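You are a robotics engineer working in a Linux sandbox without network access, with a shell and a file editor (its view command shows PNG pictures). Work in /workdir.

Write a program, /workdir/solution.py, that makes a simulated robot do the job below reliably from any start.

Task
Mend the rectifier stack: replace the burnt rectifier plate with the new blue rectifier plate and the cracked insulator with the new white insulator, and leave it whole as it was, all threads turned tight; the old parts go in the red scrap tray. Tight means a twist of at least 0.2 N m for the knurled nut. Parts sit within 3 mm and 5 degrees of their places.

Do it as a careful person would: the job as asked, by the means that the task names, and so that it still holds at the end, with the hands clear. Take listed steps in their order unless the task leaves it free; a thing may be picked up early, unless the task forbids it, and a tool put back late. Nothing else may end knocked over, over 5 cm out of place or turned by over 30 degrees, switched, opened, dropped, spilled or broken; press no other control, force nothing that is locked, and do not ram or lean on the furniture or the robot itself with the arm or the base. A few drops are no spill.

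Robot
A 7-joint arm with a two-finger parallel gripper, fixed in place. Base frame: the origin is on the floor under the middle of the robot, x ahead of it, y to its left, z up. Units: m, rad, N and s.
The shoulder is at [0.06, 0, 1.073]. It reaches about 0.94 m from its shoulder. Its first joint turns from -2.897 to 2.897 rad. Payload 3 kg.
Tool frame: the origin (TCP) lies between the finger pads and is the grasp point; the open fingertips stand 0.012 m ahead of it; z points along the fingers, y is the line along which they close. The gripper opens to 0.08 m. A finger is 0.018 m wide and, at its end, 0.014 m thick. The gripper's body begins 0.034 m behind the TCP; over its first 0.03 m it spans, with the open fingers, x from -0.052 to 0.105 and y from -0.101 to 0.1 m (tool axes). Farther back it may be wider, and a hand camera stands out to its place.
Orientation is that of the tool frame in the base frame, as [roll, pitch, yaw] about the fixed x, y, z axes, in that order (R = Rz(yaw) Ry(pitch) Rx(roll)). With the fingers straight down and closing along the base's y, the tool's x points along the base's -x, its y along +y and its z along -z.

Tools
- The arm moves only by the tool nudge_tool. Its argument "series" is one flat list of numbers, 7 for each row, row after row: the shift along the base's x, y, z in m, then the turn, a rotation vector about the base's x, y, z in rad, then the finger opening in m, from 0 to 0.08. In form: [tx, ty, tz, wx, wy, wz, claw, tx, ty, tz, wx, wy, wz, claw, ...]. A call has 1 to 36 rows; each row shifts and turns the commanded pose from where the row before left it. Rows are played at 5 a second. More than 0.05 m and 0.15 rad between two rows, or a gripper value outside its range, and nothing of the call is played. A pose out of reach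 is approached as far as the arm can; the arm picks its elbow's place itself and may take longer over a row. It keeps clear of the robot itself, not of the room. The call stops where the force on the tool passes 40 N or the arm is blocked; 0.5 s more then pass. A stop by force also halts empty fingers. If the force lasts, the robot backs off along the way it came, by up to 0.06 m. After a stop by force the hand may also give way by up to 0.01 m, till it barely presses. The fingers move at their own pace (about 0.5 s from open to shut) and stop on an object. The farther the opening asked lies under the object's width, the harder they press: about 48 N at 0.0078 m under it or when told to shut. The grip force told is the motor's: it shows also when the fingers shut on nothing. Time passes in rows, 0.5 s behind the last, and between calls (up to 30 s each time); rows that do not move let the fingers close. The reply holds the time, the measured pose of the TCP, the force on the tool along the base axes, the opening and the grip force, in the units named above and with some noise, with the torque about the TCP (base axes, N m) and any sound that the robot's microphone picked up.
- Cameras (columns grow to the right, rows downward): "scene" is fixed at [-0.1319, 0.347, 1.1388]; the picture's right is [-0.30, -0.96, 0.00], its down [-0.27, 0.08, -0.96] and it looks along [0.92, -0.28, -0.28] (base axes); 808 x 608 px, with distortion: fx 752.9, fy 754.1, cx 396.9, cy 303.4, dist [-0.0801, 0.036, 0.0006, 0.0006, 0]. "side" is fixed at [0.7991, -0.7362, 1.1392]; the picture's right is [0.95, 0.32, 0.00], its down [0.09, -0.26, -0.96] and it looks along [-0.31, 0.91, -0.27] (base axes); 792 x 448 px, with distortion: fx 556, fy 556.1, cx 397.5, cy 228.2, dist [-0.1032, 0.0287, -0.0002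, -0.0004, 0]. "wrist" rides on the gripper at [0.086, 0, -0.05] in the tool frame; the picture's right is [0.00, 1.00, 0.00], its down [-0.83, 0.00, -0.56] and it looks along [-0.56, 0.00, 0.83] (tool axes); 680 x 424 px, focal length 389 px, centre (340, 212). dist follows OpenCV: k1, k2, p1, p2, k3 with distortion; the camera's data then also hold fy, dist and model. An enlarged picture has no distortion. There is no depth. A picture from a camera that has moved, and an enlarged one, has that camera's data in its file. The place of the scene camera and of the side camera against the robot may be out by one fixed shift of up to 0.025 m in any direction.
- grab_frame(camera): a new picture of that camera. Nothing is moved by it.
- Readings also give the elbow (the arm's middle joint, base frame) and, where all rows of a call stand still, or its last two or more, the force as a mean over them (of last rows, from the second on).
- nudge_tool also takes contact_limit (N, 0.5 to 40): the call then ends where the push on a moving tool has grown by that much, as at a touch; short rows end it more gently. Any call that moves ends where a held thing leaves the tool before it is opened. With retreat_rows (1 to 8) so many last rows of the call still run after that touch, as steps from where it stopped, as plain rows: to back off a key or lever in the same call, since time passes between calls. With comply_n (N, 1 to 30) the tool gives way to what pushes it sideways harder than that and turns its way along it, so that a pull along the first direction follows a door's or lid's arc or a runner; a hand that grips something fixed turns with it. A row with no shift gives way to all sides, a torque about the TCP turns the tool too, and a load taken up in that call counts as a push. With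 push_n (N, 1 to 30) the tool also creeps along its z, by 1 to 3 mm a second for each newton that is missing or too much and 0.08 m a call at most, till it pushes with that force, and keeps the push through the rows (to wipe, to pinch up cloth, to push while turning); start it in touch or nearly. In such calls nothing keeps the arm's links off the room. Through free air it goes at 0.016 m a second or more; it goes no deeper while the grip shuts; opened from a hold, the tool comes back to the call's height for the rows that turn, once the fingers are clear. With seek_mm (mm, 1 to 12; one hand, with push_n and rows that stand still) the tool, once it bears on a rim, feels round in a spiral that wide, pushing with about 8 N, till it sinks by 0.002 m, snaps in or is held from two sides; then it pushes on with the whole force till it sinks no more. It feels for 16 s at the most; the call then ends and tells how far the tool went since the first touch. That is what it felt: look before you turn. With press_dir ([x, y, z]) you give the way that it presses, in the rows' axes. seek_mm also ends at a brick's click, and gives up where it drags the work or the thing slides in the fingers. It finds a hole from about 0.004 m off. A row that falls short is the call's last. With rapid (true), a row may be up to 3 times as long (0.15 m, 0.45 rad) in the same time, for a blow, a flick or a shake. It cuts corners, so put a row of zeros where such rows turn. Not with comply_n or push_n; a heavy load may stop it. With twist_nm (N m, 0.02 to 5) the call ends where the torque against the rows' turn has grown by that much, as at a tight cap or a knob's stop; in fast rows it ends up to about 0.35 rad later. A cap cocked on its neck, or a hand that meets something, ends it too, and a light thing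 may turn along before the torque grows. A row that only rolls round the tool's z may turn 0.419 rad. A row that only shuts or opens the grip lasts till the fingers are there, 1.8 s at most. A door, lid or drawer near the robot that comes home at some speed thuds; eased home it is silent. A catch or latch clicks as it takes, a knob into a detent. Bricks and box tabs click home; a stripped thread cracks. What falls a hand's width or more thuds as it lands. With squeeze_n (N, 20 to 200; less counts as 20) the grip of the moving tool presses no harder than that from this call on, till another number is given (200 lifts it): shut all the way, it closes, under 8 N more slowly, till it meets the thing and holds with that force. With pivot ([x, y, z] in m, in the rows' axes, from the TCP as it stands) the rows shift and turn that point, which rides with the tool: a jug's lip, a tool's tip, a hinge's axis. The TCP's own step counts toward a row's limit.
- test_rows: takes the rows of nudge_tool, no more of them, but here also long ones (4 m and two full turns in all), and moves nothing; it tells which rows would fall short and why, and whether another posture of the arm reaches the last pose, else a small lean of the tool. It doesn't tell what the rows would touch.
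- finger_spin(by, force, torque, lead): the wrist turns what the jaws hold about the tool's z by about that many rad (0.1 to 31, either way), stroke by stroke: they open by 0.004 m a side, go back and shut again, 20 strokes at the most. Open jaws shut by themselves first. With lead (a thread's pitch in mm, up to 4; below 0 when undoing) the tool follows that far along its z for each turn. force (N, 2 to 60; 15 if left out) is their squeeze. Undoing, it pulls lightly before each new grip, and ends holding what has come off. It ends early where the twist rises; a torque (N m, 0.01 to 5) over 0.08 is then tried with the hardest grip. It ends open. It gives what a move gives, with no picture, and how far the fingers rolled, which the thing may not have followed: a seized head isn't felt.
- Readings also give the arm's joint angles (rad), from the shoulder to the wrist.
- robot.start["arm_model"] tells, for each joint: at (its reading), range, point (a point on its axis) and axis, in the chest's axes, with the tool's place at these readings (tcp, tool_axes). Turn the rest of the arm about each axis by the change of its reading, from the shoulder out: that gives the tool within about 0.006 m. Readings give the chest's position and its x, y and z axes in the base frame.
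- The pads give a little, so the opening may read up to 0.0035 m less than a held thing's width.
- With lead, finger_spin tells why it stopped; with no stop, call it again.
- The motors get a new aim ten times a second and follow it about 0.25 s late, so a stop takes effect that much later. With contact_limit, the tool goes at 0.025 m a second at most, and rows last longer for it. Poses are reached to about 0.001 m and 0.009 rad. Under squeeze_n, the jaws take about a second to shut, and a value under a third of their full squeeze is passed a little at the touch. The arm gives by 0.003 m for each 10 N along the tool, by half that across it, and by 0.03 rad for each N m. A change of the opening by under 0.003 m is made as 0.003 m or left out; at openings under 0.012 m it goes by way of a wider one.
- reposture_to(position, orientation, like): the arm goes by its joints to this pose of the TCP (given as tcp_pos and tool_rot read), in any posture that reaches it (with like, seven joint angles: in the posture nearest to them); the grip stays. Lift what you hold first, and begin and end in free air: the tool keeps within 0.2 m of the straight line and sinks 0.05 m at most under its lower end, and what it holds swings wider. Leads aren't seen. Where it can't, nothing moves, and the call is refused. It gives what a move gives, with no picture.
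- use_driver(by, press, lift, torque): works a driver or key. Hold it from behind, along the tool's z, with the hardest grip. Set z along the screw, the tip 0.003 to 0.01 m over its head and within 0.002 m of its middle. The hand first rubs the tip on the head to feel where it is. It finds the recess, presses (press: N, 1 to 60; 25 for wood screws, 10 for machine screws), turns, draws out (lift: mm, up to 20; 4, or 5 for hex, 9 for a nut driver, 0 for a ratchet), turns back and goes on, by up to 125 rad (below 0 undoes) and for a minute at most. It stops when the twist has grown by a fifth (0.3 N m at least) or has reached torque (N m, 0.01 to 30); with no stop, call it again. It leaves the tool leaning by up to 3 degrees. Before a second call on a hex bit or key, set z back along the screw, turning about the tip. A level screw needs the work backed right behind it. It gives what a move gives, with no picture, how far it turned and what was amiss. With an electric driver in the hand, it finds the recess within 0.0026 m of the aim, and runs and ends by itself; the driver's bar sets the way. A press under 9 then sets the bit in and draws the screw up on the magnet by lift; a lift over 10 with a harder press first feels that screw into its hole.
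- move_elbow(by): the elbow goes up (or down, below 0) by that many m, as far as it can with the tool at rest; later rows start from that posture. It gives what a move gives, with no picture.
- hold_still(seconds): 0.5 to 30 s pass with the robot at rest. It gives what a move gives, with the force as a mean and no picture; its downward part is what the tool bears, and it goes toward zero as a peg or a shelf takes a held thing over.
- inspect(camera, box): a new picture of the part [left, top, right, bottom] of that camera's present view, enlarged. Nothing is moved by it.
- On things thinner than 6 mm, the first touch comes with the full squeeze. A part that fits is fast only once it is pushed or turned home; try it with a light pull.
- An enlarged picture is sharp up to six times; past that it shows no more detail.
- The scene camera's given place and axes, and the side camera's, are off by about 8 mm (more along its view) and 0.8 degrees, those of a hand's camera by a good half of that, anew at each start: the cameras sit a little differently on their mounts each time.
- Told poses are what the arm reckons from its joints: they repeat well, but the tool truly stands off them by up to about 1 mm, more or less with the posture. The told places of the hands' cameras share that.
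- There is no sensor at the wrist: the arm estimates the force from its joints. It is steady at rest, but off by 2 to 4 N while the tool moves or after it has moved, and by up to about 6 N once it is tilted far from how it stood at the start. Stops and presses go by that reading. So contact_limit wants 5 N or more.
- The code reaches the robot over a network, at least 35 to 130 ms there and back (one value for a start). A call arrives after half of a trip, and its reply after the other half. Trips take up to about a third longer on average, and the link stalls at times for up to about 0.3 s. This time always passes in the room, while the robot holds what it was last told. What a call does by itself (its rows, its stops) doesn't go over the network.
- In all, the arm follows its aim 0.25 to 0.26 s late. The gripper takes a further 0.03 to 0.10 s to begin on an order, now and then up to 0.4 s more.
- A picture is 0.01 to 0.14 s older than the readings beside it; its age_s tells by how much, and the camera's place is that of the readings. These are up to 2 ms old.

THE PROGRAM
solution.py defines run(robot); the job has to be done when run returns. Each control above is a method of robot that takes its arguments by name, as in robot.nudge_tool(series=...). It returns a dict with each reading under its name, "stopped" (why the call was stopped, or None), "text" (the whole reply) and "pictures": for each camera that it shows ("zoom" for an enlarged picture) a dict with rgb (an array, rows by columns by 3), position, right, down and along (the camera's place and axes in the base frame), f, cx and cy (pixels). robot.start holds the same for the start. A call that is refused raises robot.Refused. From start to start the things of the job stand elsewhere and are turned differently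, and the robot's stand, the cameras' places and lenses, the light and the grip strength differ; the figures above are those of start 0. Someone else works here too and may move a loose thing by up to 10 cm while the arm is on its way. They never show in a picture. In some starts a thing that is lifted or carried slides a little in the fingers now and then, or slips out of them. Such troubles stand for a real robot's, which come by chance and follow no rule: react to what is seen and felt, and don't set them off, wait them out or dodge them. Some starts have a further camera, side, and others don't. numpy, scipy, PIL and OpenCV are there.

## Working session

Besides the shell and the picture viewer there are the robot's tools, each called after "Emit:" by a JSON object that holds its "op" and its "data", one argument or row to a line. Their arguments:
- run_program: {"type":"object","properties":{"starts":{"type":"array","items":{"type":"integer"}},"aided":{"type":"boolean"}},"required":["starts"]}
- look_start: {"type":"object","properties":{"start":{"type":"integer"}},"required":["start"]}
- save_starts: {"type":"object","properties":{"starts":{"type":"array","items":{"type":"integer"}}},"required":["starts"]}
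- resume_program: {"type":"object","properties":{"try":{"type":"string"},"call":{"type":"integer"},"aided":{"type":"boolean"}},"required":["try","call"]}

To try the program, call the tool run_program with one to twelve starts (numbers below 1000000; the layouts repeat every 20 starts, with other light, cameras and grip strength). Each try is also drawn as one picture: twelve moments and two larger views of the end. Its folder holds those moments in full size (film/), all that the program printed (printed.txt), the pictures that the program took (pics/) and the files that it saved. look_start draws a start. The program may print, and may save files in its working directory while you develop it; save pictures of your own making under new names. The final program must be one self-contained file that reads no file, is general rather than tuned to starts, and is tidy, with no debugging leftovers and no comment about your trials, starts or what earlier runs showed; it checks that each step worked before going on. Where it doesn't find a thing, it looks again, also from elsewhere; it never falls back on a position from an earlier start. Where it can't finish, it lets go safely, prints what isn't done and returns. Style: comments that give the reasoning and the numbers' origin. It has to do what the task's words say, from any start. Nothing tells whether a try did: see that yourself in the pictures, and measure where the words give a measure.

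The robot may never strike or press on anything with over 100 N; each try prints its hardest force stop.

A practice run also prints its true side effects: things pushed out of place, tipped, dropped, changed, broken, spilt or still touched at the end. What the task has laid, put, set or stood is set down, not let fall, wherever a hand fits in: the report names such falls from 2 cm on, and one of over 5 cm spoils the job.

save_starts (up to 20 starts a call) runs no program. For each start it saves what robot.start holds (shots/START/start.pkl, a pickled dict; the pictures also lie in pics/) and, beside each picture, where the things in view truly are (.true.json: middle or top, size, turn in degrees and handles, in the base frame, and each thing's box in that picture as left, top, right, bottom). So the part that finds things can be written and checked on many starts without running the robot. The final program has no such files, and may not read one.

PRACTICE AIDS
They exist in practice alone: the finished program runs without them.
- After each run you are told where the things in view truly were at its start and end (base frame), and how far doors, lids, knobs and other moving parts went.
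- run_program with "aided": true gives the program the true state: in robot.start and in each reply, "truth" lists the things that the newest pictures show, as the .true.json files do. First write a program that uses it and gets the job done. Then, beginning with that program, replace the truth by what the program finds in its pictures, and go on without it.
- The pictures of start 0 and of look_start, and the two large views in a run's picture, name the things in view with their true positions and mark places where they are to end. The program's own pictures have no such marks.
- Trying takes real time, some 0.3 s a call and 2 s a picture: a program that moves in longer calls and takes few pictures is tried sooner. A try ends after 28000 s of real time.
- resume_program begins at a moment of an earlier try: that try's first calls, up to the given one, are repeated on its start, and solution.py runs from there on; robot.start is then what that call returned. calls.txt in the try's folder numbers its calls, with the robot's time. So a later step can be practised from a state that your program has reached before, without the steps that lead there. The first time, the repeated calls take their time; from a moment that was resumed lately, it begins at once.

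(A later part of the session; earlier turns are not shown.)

View /workdir/v/scene0.jpg

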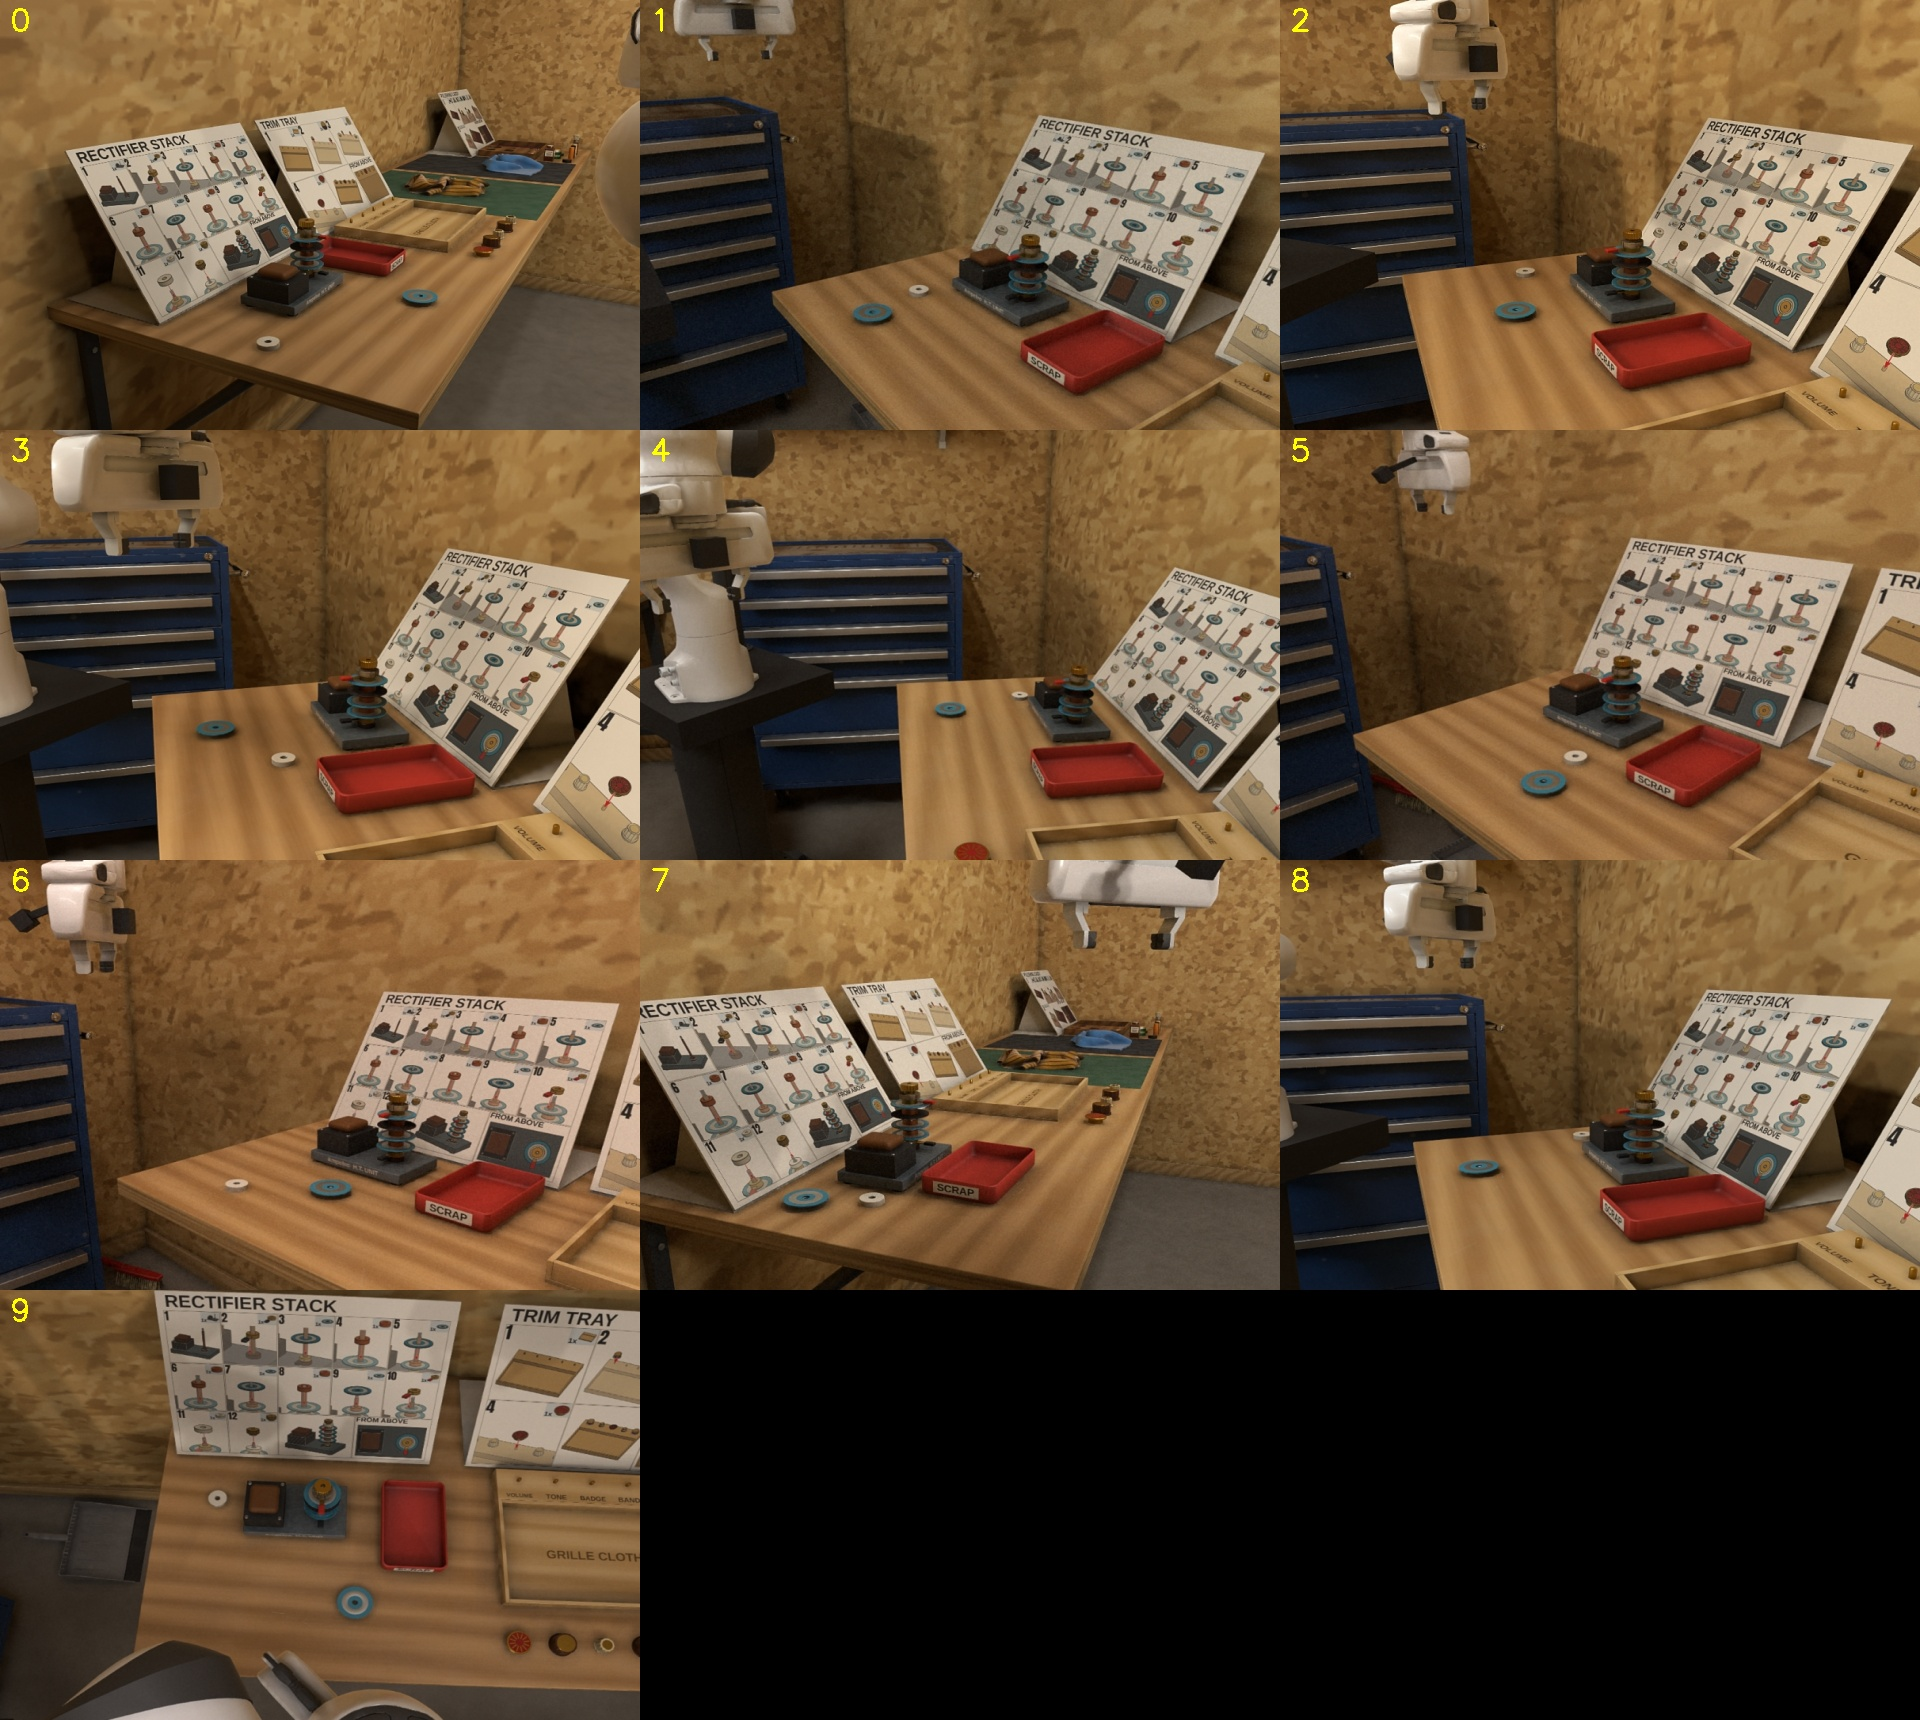

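View /workdir/v/scene1.jpg

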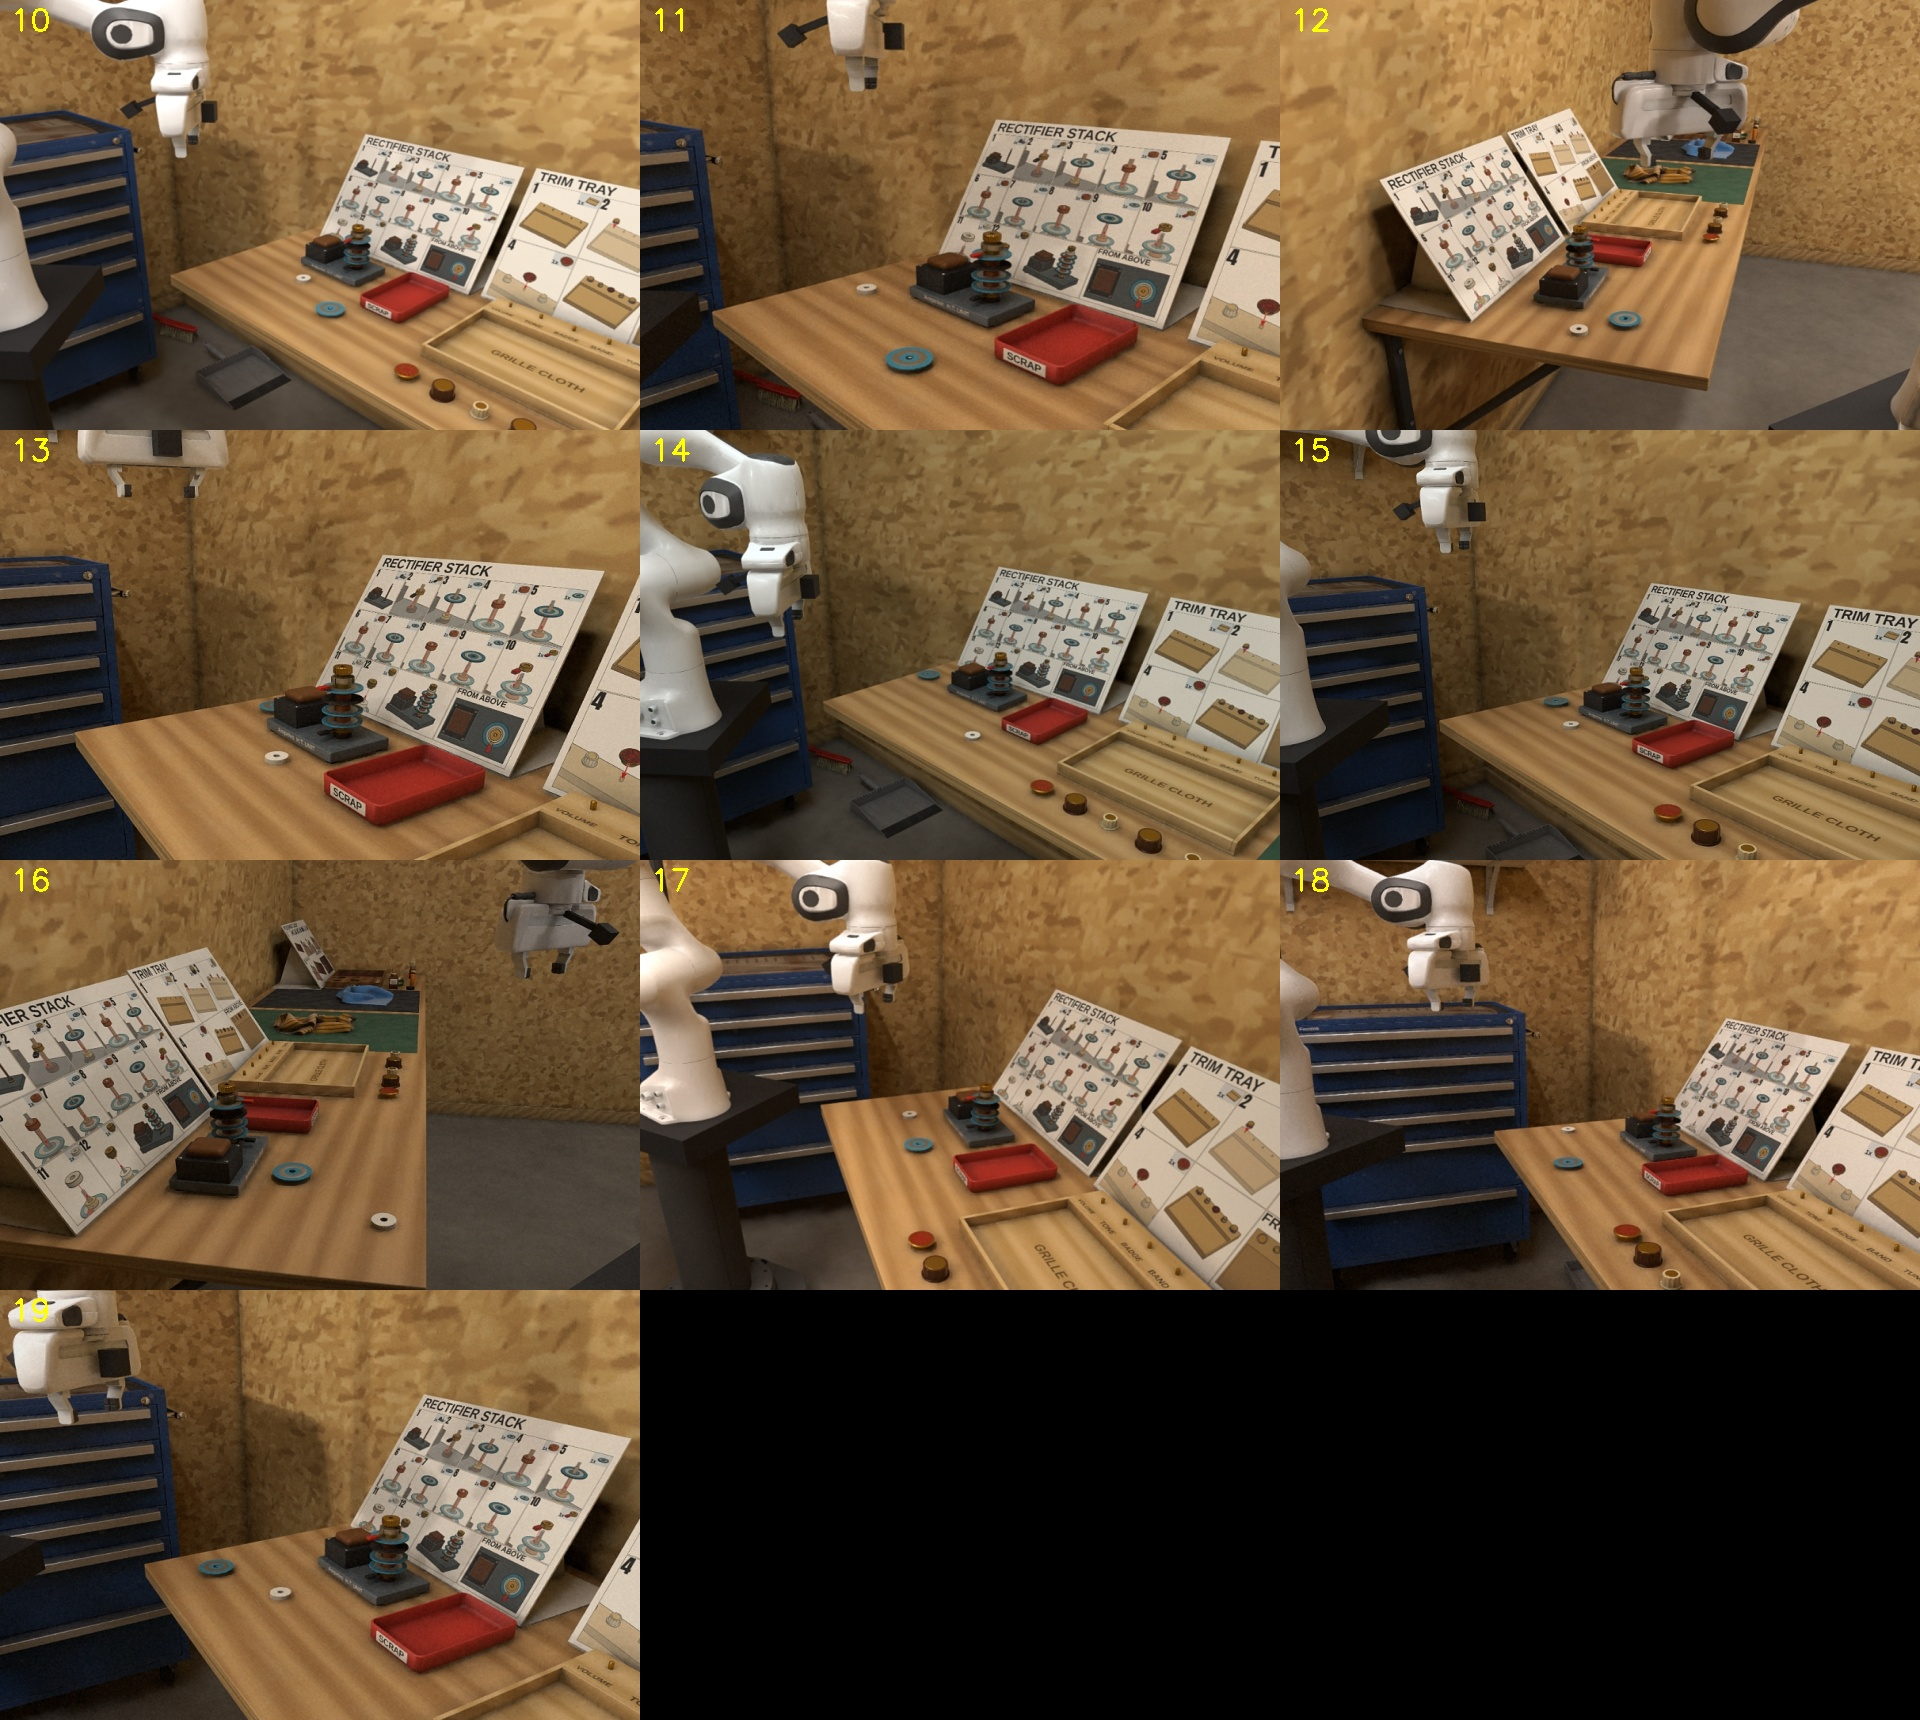

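```bash
cd /workdir; cat > lay.py <<'E'
import json,pickle,numpy as np,sys
def truth(s):
    th={}
    for c in ['scene','side','wrist']:
        try: T=json.load(open(f'shots/{s}/pics/000_{c}.true.json'))['things']
        except: continue
        for t in T: th[(t['name'],tuple(t.get('centre',t.get('top'))))]=t
    return list(th.values())
if __name__=='__main__':
  for s in map(int,sys.argv[1:]):
    L=truth(s)
    n=[t for t in L if t['name']=='knurled nut'][0]
    o=np.array(n['centre'][:2]);a=np.radians(n['yaw']);R=np.array([[np.cos(a),np.sin(a)],[-np.sin(a),np.cos(a)]])
    u=lambda p:np.round(R@(np.array(p[:2])-o),3).tolist()
    print(s,o,n['yaw'],'r=%.3f'%np.hypot(o[0]-.06,o[1]),'sh',u([.06,0]),[(t['name'][:9],u(t.get('centre',t.get('top'))),t['yaw']-n['yaw']) for t in L if np.hypot(*u(t.get('centre',t.get('top'))))>.02 and t['name'] not in('red scrap tray','grey power unit')])
E
python3 lay.py $(seq 0 19)
cat > solution.py <<'E'
import numpy as np, cv2
from scipy.spatial.transform import Rotation as Ro
def run(robot):
    st={'r':robot.start}
    print(robot.start.keys())
    def pose():
        r=st['r']; return np.array(r['tcp_pos']),Ro.from_euler('xyz',r['tool_rot'])
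    def go(p,R,g=0.08):
        p0,R0=pose()
        d=np.array(p)-p0; w=(R*R0.inv()).as_rotvec()
        n=int(max(np.linalg.norm(d)/0.04,np.linalg.norm(w)/0.12))+1
        rows=[list(d/n)+list(w/n)+[g]]*n+[[0]*6+[g]]
        r=robot.nudge_tool(series=[float(x) for r in rows for x in r]); st['r']=r
        print(np.round(p,4),r['text'],list(r['pictures'].keys()),r.keys()); return r
    T=robot.start['truth']
    T=T['things'] if isinstance(T,dict) else T
    nut=[t for t in T if t['name']=='knurled nut'][0]
    c=np.array(nut['centre']); a=np.radians(nut['yaw'])+np.pi/2
    def down(a): return Ro.from_euler('z',a)*Ro.from_euler('xyz',[np.pi,0,np.pi])
    f=np.array([np.cos(a),np.sin(a),0])
    go(c+[0,0,0.2]-f*0.15,down(a)); robot.grab_frame(camera='wrist')
    go(c+[0,0,0.1],down(a)); robot.grab_frame(camera='wrist')
    go(c+[0,0,0.03],down(a)); robot.grab_frame(camera='wrist')
    r=robot.inspect(camera='wrist',box=[240,60,440,260]); print(r['text'],{k:(v if k!='rgb' else v.shape) for k,v in r['pictures']['zoom'].items()})
    go(c+[0,0,0.03]-f*0.06,down(a))
    go(c+[0,0,-0.02]-f*0.06,down(a)); robot.grab_frame(camera='wrist')
    r=robot.inspect(camera='wrist',box=[220,184,460,424])
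    robot.inspect(camera='scene',box=[290,280,460,460])
    robot.inspect(camera='side',box=[470,235,570,345])
    robot.inspect(camera='side',box=[490,130,750,370])
    robot.inspect(camera='scene',box=[490,390,570,450])
    go(c+[0,0,0.1]-f*0.06,down(a))
    for t in T:
        if 'centre' in t and t['centre'][2]<0.75 and t['name'][:4] in('blue','whit'):
            p=np.array(t['centre'])
            go(p+[0,0,0.2],down(a));go(p+[0,0,0.03],down(a)); robot.grab_frame(camera='wrist');robot.inspect(camera='wrist',box=[220,164,460,404]);go(p+[0,0,0.2],down(a))
E
```

```text
0 [0.711 0.124] -45.0 r=0.663 sh [-0.373, -0.548] [('blue rect', [0.03, -0.183], -29.0), ('white ins', [-0.211, -0.061], -59.0), ('scrap', [0.145, -0.021], 0.0)]
1 [0.465 0.64 ] 0.0 r=0.757 sh [-0.405, -0.64] [('blue rect', [-0.103, -0.194], -49.0), ('white ins', [-0.134, -0.098], -106.0), ('scrap', [0.145, -0.02], 0.0)]
2 [0.675 0.159] -45.0 r=0.635 sh [-0.322, -0.547] [('blue rect', [-0.04, -0.153], -55.0), ('white ins', [-0.19, -0.097], 222.0), ('scrap', [0.146, -0.02], 0.0)]
3 [0.64  0.195] -45.0 r=0.612 sh [-0.272, -0.548] [('blue rect', [-0.073, -0.199], -36.0), ('white ins', [0.048, -0.127], 59.0), ('scrap', [0.145, -0.021], 0.0), ('round red', [0.3, -0.215], 100.0)]
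4 [0.711 0.265] -45.0 r=0.703 sh [-0.273, -0.648] [('blue rect', [-0.105, -0.193], 113.0), ('white ins', [-0.156, -0.053], 134.0), ('scrap', [0.145, -0.021], 0.0)]
5 [ 0.54  -0.465] -90.0 r=0.668 sh [-0.465, -0.48] [('blue rect', [0.04, -0.18], 132.0), ('white ins', [0.018, -0.107], -71.0), ('scrap', [0.145, -0.02], 0.0)]
6 [0.817 0.23 ] -45.0 r=0.791 sh [-0.373, -0.698] [('blue rect', [-0.016, -0.12], -5.0), ('white ins', [-0.116, -0.194], -23.0), ('scrap', [0.145, -0.021], 0.0)]
7 [0.711 0.124] -45.0 r=0.663 sh [-0.373, -0.548] [('blue rect', [-0.188, 0.047], 19.0), ('white ins', [-0.156, -0.025], 61.0), ('scrap', [-0.033, -0.12], -93.0)]
8 [0.711 0.124] -45.0 r=0.663 sh [-0.373, -0.548] [('blue rect', [-0.082, -0.208], 161.0), ('white ins', [-0.199, -0.021], 25.0), ('scrap', [0.145, -0.021], 0.0)]
9 [0.746 0.159] -45.0 r=0.704 sh [-0.373, -0.598] [('blue rect', [0.057, -0.159], -95.0), ('white ins', [-0.168, 0.019], 65.0), ('scrap', [0.145, -0.021], 0.0), ('round red', [0.3, -0.215], 100.0)]
10 [0.711 0.194] -45.0 r=0.679 sh [-0.323, -0.598] [('blue rect', [0.074, -0.153], -87.0), ('white ins', [-0.058, -0.098], -118.0), ('scrap', [0.144, -0.02], 0.0)]
11 [0.605 0.159] -45.0 r=0.568 sh [-0.273, -0.498] [('blue rect', [0.041, -0.178], 203.0), ('white ins', [-0.183, -0.078], 140.0), ('scrap', [0.144, -0.02], 0.0), ('leaflet', [-0.014, 0.198], 2.0)]
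12 [0.675 0.23 ] -45.0 r=0.657 sh [-0.272, -0.598] [('blue rect', [-0.139, -0.127], 1.0), ('white ins', [-0.194, -0.064], 83.0), ('scrap', [0.146, -0.02], 0.0)]
13 [0.465 0.64 ] 0.0 r=0.757 sh [-0.405, -0.64] [('blue rect', [-0.193, 0.012], -82.0), ('white ins', [-0.012, -0.093], -37.0), ('scrap', [0.145, -0.02], 0.0)]
14 [0.711 0.124] -45.0 r=0.663 sh [-0.373, -0.548] [('blue rect', [-0.221, -0.016], -13.0), ('white ins', [0.084, -0.163], -26.0), ('scrap', [0.145, -0.021], 0.0)]
15 [0.711 0.124] -45.0 r=0.663 sh [-0.373, -0.548] [('blue rect', [-0.204, -0.043], 103.0), ('white ins', [-0.069, -0.104], 93.0), ('scrap', [0.145, -0.021], 0.0)]
16 [0.64  0.265] -45.0 r=0.638 sh [-0.223, -0.598] [('blue rect', [-0.049, -0.103], 149.0), ('white ins', [-0.153, -0.235], 190.0), ('scrap', [0.145, -0.021], 0.0), ('round red', [0.3, -0.215], 100.0), ('large bro', [0.366, -0.215], 200.0)]
17 [0.675 0.159] -45.0 r=0.635 sh [-0.322, -0.547] [('blue rect', [0.002, -0.135], 183.0), ('white ins', [-0.142, -0.112], 130.0), ('scrap', [0.145, -0.019], 0.0)]
18 [0.746 0.301] -45.0 r=0.749 sh [-0.272, -0.698] [('blue rect', [-0.0, -0.201], 118.0), ('white ins', [-0.205, -0.133], 24.0), ('scrap', [0.145, -0.021], 0.0)]
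19 [0.781 0.194] -45.0 r=0.747 sh [-0.373, -0.647] [('blue rect', [-0.183, -0.192], 34.0), ('white ins', [-0.058, -0.143], 167.0), ('scrap', [0.145, -0.019], 0.0)]
```

Emit:
{"op": "run_program", "data": {
  "starts": [0],
  "aided": true
}}

```text
start 0: the program ran to its end; ended at 22 s after 26 calls; force stops 0; side effects: none; picture: runs/002_start0/film.png
truly, at the start (base frame, m): black terminal lug middle [0.701, 0.114, 0.772], turned -135.0 degrees; blue rectifier plate middle [0.711, 0.124, 0.78], turned -45.0 degrees; copper spacer middle [0.711, 0.124, 0.789], turned -45.0 degrees; blue rectifier plate middle [0.711, 0.124, 0.797], turned -45.0 degrees; copper spacer middle [0.711, 0.124, 0.806], turned -45.0 degrees; blue rectifier plate middle [0.603, -0.027, 0.744], turned -74.0 degrees; copper spacer middle [0.711, 0.124, 0.823], turned -45.0 degrees; blue rectifier plate middle [0.711, 0.124, 0.831], turned -45.0 degrees; red terminal lug middle [0.701, 0.114, 0.84], turned -135.0 degrees; white insulator middle [0.519, 0.23, 0.744], turned -104.0 degrees; knurled nut middle [0.711, 0.124, 0.859], turned -45.0 degrees; burnt rectifier plate middle [0.711, 0.124, 0.814], turned -45.0 degrees; cracked insulator middle [0.711, 0.124, 0.848], turned -45.0 degrees; scrap top [0.799, 0.007, 0.744], turned -45.0 degrees
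truly, at the end (base frame, m): black terminal lug middle [0.701, 0.114, 0.772], turned -135.0 degrees; blue rectifier plate middle [0.711, 0.124, 0.78], turned -45.0 degrees; copper spacer middle [0.711, 0.124, 0.789], turned -45.0 degrees; blue rectifier plate middle [0.711, 0.124, 0.797], turned -45.0 degrees; copper spacer middle [0.711, 0.124, 0.806], turned -45.0 degrees; blue rectifier plate middle [0.603, -0.027, 0.744], turned -74.0 degrees; copper spacer middle [0.711, 0.124, 0.823], turned -45.0 degrees; blue rectifier plate middle [0.711, 0.124, 0.831], turned -45.0 degrees; red terminal lug middle [0.701, 0.114, 0.84], turned -135.0 degrees; white insulator middle [0.519, 0.23, 0.744], turned -104.0 degrees; knurled nut middle [0.711, 0.124, 0.859], turned -45.0 degrees; burnt rectifier plate middle [0.711, 0.124, 0.814], turned -45.0 degrees; cracked insulator middle [0.711, 0.124, 0.848], turned -45.0 degrees; scrap top [0.799, 0.007, 0.744], turned -45.0 degrees; grey power unit middle [0.682, 0.152, 0.802], turned -45.0 degrees; leaflet middle [0.835, 0.283, 0.873], turned -45.0 degrees
55, -0.035, 2.227, 0.005, 0.756, -0.838]
elbow: [0.19, -0.0048, 1.3719]
joints allow a turn about the tool's z of: [2.967, -2.793]
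chest position: [-0.0001, 0.0, 1.0731]
chest axes: [[1.0, 0.0, 0.0], [0.0, 1.0, 0.0], [0.0, 0.0, 1.0]] [] dict_keys(['stopped', 'text', 't', 'tcp_pos', 'tool_rot', 'force', 'torque', 'grip_width', 'finger_force', 'joint angles', 'elbow', "joints allow a turn about the tool's z of", 'chest position', 'chest axes', 'truth', 'pictures'])
[0.519 0.23  0.944] t: 18.6
tcp_pos: [0.5192, 0.23, 0.9444]
tool_rot: [-3.141, -0.005, -2.36]
force: [0.2, -0.2, -0.7]
torque: [0.08, 0.02, 0.12]
grip_width: 0.0799
finger_force: 0.1
joint angles: [0.267, 0.084, 0.199, 2.325, -0.026, 0.74, -0.298]
elbow: [0.1591, 0.044, 1.3809]
joints allow a turn about the tool's z of: [2.269, -3.316]
chest position: [-0.0001, 0.0, 1.0731]
chest axes: [[1.0, 0.0001, 0.0], [-0.0001, 1.0, 0.0], [0.0, 0.0, 1.0]] [] dict_keys(['stopped', 'text', 't', 'tcp_pos', 'tool_rot', 'force', 'torque', 'grip_width', 'finger_force', 'joint angles', 'elbow', "joints allow a turn about the tool's z of", 'chest position', 'chest axes', 'truth', 'pictures'])
[0.519 0.23  0.774] t: 20.4
tcp_pos: [0.5194, 0.23, 0.7739]
tool_rot: [-3.14, 0.004, -2.36]
force: [1.8, -0.6, 1.4]
torque: [-0.03, 0.17, 0.12]
grip_width: 0.0799
finger_force: 0.0
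joint angles: [0.353, 0.483, 0.094, 2.32, -0.133, 0.339, -0.222]
elbow: [0.2638, 0.0832, 1.315]
joints allow a turn about the tool's z of: [3.142, -4.014]
chest position: [-0.0001, 0.0, 1.0731]
chest axes: [[1.0, 0.0, 0.0], [0.0, 1.0, 0.0], [0.0, 0.0, 1.0]] [] dict_keys(['stopped', 'text', 't', 'tcp_pos', 'tool_rot', 'force', 'torque', 'grip_width', 'finger_force', 'joint angles', 'elbow', "joints allow a turn about the tool's z of", 'chest position', 'chest axes', 'truth', 'pictures'])
[0.519 0.23  0.944] t: 22.4
tcp_pos: [0.5188, 0.2295, 0.9432]
tool_rot: [-3.141, -0.003, -2.351]
force: [0.6, -1.4, 1.8]
torque: [0.09, 0.04, 0.1]
grip_width: 0.0799
finger_force: 0.1
joint angles: [0.297, 0.082, 0.168, 2.328, -0.021, 0.735, -0.311]
elbow: [0.158, 0.0439, 1.3811]
joints allow a turn about the tool's z of: [2.269, -3.316]
chest position: [-0.0001, 0.0, 1.0731]
chest axes: [[1.0, 0.0, 0.0], [0.0, 1.0, 0.0], [0.0, 0.0, 1.0]] [] dict_keys(['stopped', 'text', 't', 'tcp_pos', 'tool_rot', 'force', 'torque', 'grip_width', 'finger_force', 'joint angles', 'elbow', "joints allow a turn about the tool's z of", 'chest position', 'chest axes', 'truth', 'pictures'])
```

```bash
cd /workdir; ls -R runs/002_start0; cat runs/002_start0/calls.txt | cut -c1-200; head -c 3500 runs/002_start0/printed.txt; grep -n "zoom\|'f'" runs/002_start0/printed.txt | cut -c1-700; cat runs/002_start0/pics/*zoom*.json | head -c 1500
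```

```text
runs/002_start0:
calls.txt
film
film.png
pics
printed.txt
solution.py

runs/002_start0/film:
00_0s.png
01_0s.png
02_6s.png
03_6s.png
04_6s.png
05_12s.png
06_12s.png
07_19s.png
08_19s.png
09_19s.png
10_22s.png
11_22s.png

runs/002_start0/pics:
000_scene.json
000_scene.png
000_side.json
000_side.png
000_wrist.json
000_wrist.png
002_wrist.json
002_wrist.png
004_wrist.json
004_wrist.png
007_wrist.json
007_wrist.png
008_zoom.json
008_zoom.png
011_wrist.json
011_wrist.png
012_zoom.json
012_zoom.png
013_zoom.json
013_zoom.png
014_zoom.json
014_zoom.png
015_zoom.json
015_zoom.png
016_zoom.json
016_zoom.png
021_wrist.json
021_wrist.png
022_zoom.json
022_zoom.png
027_wrist.json
027_wrist.png
028_zoom.json
028_zoom.png
1 2.6 s nudge_tool
2 2.7 s grab_frame
3 4.6 s nudge_tool
4 4.7 s grab_frame
5 5.9 s nudge_tool
6 6.0 s grab_frame
7 6.2 s inspect
8 7.4 s nudge_tool
9 8.6 s nudge_tool
10 8.8 s grab_frame
11 8.9 s inspect
12 9.0 s inspect
13 9.2 s inspect
14 9.3 s inspect
15 9.4 s inspect
16 10.8 s nudge_tool
17 12.4 s nudge_tool
18 14.3 s nudge_tool
19 14.4 s grab_frame
20 14.5 s inspect
21 16.3 s nudge_tool
22 18.6 s nudge_tool
23 20.4 s nudge_tool
24 20.5 s grab_frame
25 20.6 s inspect
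26 22.4 s nudge_tool
dict_keys(['stopped', 'text', 't', 'tcp_pos', 'tool_rot', 'force', 'torque', 'grip_width', 'finger_force', 'joint angles', 'elbow', 'chest position', 'chest axes', 'truth', 'pictures', 'arm_model'])
[0.6049 0.0179 1.059 ] t: 2.6
tcp_pos: [0.6042, 0.0181, 1.0586]
tool_rot: [-3.138, -0.002, -2.358]
force: [0.3, -0.1, 1.8]
torque: [-0.01, -0.06, 0.07]
grip_width: 0.0799
finger_force: 0.1
joint angles: [0.089, 0.003, -0.056, 2.1, -0.005, 1.038, -0.747]
elbow: [0.1429, 0.0029, 1.3891]
joints allow a turn about the tool's z of: [2.793, -2.793]
chest position: [-0.0001, 0.0, 1.0731]
chest axes: [[1.0, 0.0001, 0.0], [-0.0001, 1.0, 0.0], [0.0, 0.0, 1.0]] [] dict_keys(['stopped', 'text', 't', 'tcp_pos', 'tool_rot', 'force', 'torque', 'grip_width', 'finger_force', 'joint angles', 'elbow', "joints allow a turn about the tool's z of", 'chest position', 'chest axes', 'truth', 'pictures'])
[0.711 0.124 0.959] t: 4.6
tcp_pos: [0.7111, 0.1237, 0.959]
tool_rot: [3.14, 0.003, -2.36]
force: [0.6, 1.2, 0.8]
torque: [-0.13, 0.03, 0.13]
grip_width: 0.0799
finger_force: 0.0
joint angles: [0.178, 0.456, 0.01, 1.73, -0.002, 0.955, -0.593]
elbow: [0.2701, 0.039, 1.3199]
joints allow a turn about the tool's z of: [3.142, -3.491]
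chest position: [-0.0001, 0.0, 1.0731]
chest axes: [[1.0, 0.0001, 0.0], [-0.0001, 1.0, 0.0], [0.0, 0.0, 1.0]] [] dict_keys(['stopped', 'text', 't', 'tcp_pos', 'tool_rot', 'force', 'torque', 'grip_width', 'finger_force', 'joint angles', 'elbow', "joints allow a turn about the tool's z of", 'chest position', 'chest axes', 'truth', 'pictures'])
[0.711 0.124 0.889] t: 5.9
tcp_pos: [0.7111, 0.1236, 0.889]
tool_rot: [3.14, 0.003, -2.351]
force: [2.2, 0.2, 0.6]
torque: [-0.02, 0.15, 0.23]
grip_width: 0.0799
finger_force: 0.0
joint angles: [0.173, 0.559, 0.016, 1.765, -0.005, 0.817, -0.6]
elbow: [0.2929, 0.042, 1.2971]
joints allow a turn about the tool's z of: [3.142, -3.491]
chest position: [-0.0001, 0.0, 1.0731]
chest axes: [[1.0, 0.0, 0.0], [0.0, 1.0, 0.0], [0.0, 0.0, 1.0]] [] dict_keys(['stopped', 'text', 't', 'tcp_pos', 'tool_rot', 'force', 'torque', 'grip_width', 'finger_force', 'joint angles', 'elbow', "joints allow a turn about the tool's z of", 'chest position', 'chest axes', 'truth', 'pictures'])
2.12 times; it has an f, cx and cy of its own {'position': array([0.6512, 0.0622, 0.9392]), 'right': array([-0.7108,  0.7034,  0.0015]), 'down': array([0.5807, 0.5855, 0.5657]), 'along': array([ 0.3971,  0.403 , -0.8246]), 'f': 824.5, 'cx': 340.0, 'cy': 322.2, 'age_s': 0.1, 'rgb': (424, 680, 3)}
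[0.6686 0.0816 0.889 ] t: 7.4
tcp_pos: [0.6681, 0.0818, 0.8888]
tool_rot: [-3.138, -0.004, -2.36]
force: [0.3, -0.9, 1.8]
torque: [0.17, 0.01, 0.0]
grip_width: 0.0799
finger_force: 0.0
joint angles: [0.134, 0.431, 0.002, 1.976, -0.007, 0.737, -0.642]
elbow: [0.265, 0.0279, 1.3262]
joints allow a turn about the tool's z of: [3.316, -3.491]
chest position: [-0.0001, 0.0, 1.0731]
chest axes: [[1.0, 0.0, 0.0], [0.0, 1.0, 0.0], [0.0, 0.0, 1.0]] [] dict_keys(['stopped', 'text', 't', 'tcp_pos', 'tool_rot', 'force', 'torque', 'grip_width', 'finger_force', 'joint angles', 'elbow', "joints allow a turn about the tool's z of", 'chest position', 'chest axes', 'truth', 'pictures'])
[0.6686 0.0816 0.839 ] t: 8.6
tcp_pos: [0.6687, 0.0815, 0.8391]
tool_rot: [3.138, 0.0, -2.351]
force: [0.1, 0.1, 0.9]
torque: [0.01, 0.03, 0.03]
grip_width: 0.0799
finger_force: 0.0
joint angles: [0.124, 0.527, 0.009, 1.972, -0.003, 0.644, -0.656]
elbow: [0.2889, 0.0291, 1.3039]
joints al38:2.12 times; it has an f, cx and cy of its own {'position': array([0.6512, 0.0622, 0.9392]), 'right': array([-0.7108,  0.7034,  0.0015]), 'down': array([0.5807, 0.5855, 0.5657]), 'along': array([ 0.3971,  0.403 , -0.8246]), 'f': 824.5, 'cx': 340.0, 'cy': 322.2, 'age_s': 0.1, 'rgb': (424, 680, 3)}
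{"position": [0.6512, 0.0622, 0.9392], "right": [-0.7108, 0.7034, 0.0015], "down": [0.5807, 0.5855, 0.5657], "along": [0.3971, 0.403, -0.8246], "f": 824.5, "cx": 340.0, "cy": 322.2, "age_s": 0.1}{"position": [0.6088, 0.0203, 0.8897], "right": [-0.711, 0.7032, 0.0019], "down": [0.5822, 0.5871, 0.5624], "along": [0.3944, 0.401, -0.8268], "f": 687.0, "cx": 340.0, "cy": 49.5, "age_s": 0.095}{"position": [-0.1319, 0.347, 1.1388], "right": [-0.2953, -0.9554, 0.0], "down": [-0.2677, 0.0827, -0.96], "along": [0.9172, -0.2834, -0.2802], "f": 2540.3, "cx": 478.4, "cy": 79.0, "age_s": 0.116}{"position": [0.7991, -0.7362, 1.1392], "right": [0.9476, 0.3195, 0.0], "down": [0.0865, -0.2566, -0.9626], "along": [-0.3076, 0.9122, -0.2707], "f": 2226.0, "cx": -100.1, "cy": -27.4, "age_s": 0.107}{"position": [0.7991, -0.7362, 1.1392], "right": [0.9476, 0.3195, 0.0], "down": [0.0865, -0.2566, -0.9626], "along": [-0.3076, 0.9122, -0.2707], "f": 989.8, "cx": 19.8, "cy": 182.3, "age_s": 0.093}{"position": [-0.1319, 0.347, 1.1388], "right": [-0.2953, -0.9554, 0.0], "down": [-0.2677, 0.0827, -0.96], "along": [0.9172, -0.2834, -0.2802], "f": 7510.6, "cx": -930.1, "cy": -862.4, "age_s": 0.104}{"position": [0.5444, -0.0889, 0.825], "right": [-0.7129, 0.7013, 0.0021], "down": [0.5817, 0.5896, 0.5605], "along": [0.3919, 0.4008, -0.8282], "f": 687.0, "cx": 340.0, "cy": 84.8, "age_s": 0.092}{"position": [0.4587, 0.1691, 0.824], "right": [-0.7052, 0.709, -0.0028], "down": [0.5836, 0.5826, 0.5656], "along": [0
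```

```bash
cd /workdir; cat > mont.py <<'E'
import cv2,sys,numpy as np,os
def mont(files,out,cols=2,w=680,h=424,labels=None):
    ims=[]
    for i,f in enumerate(files):
        im=cv2.imread(f) if isinstance(f,str) else f
        s=min(w/im.shape[1],h/im.shape[0]); im=cv2.resize(im,None,fx=s,fy=s,interpolation=cv2.INTER_AREA if s<1 else cv2.INTER_CUBIC)
        c=np.zeros((h,w,3),np.uint8); c[:min(h,im.shape[0]),:min(w,im.shape[1])]=im[:h,:w]
        lab=labels[i] if labels else (os.path.basename(f) if isinstance(f,str) else str(i))
        cv2.putText(c,lab,(4,14),0,.45,(0,255,255),1); ims.append(c)
    while len(ims)%cols: ims.append(np.zeros((h,w,3),np.uint8))
    cv2.imwrite(out,np.vstack([np.hstack(ims[i:i+cols]) for i in range(0,len(ims),cols)]))
if __name__=='__main__':
    mont(sys.argv[5:],sys.argv[1],int(sys.argv[2]),int(sys.argv[3]),int(sys.argv[4]))
E
P=runs/002_start0/pics; python3 mont.py v/a.png 2 680 424 $P/002_wrist.png $P/004_wrist.png $P/007_wrist.png $P/011_wrist.png $P/012_zoom.png $P/014_zoom.png;  python3 mont.py v/b.png 2 680 424 $P/013_zoom.png $P/016_zoom.png $P/021_wrist.png $P/027_wrist.png
```

```text
(no output)
```

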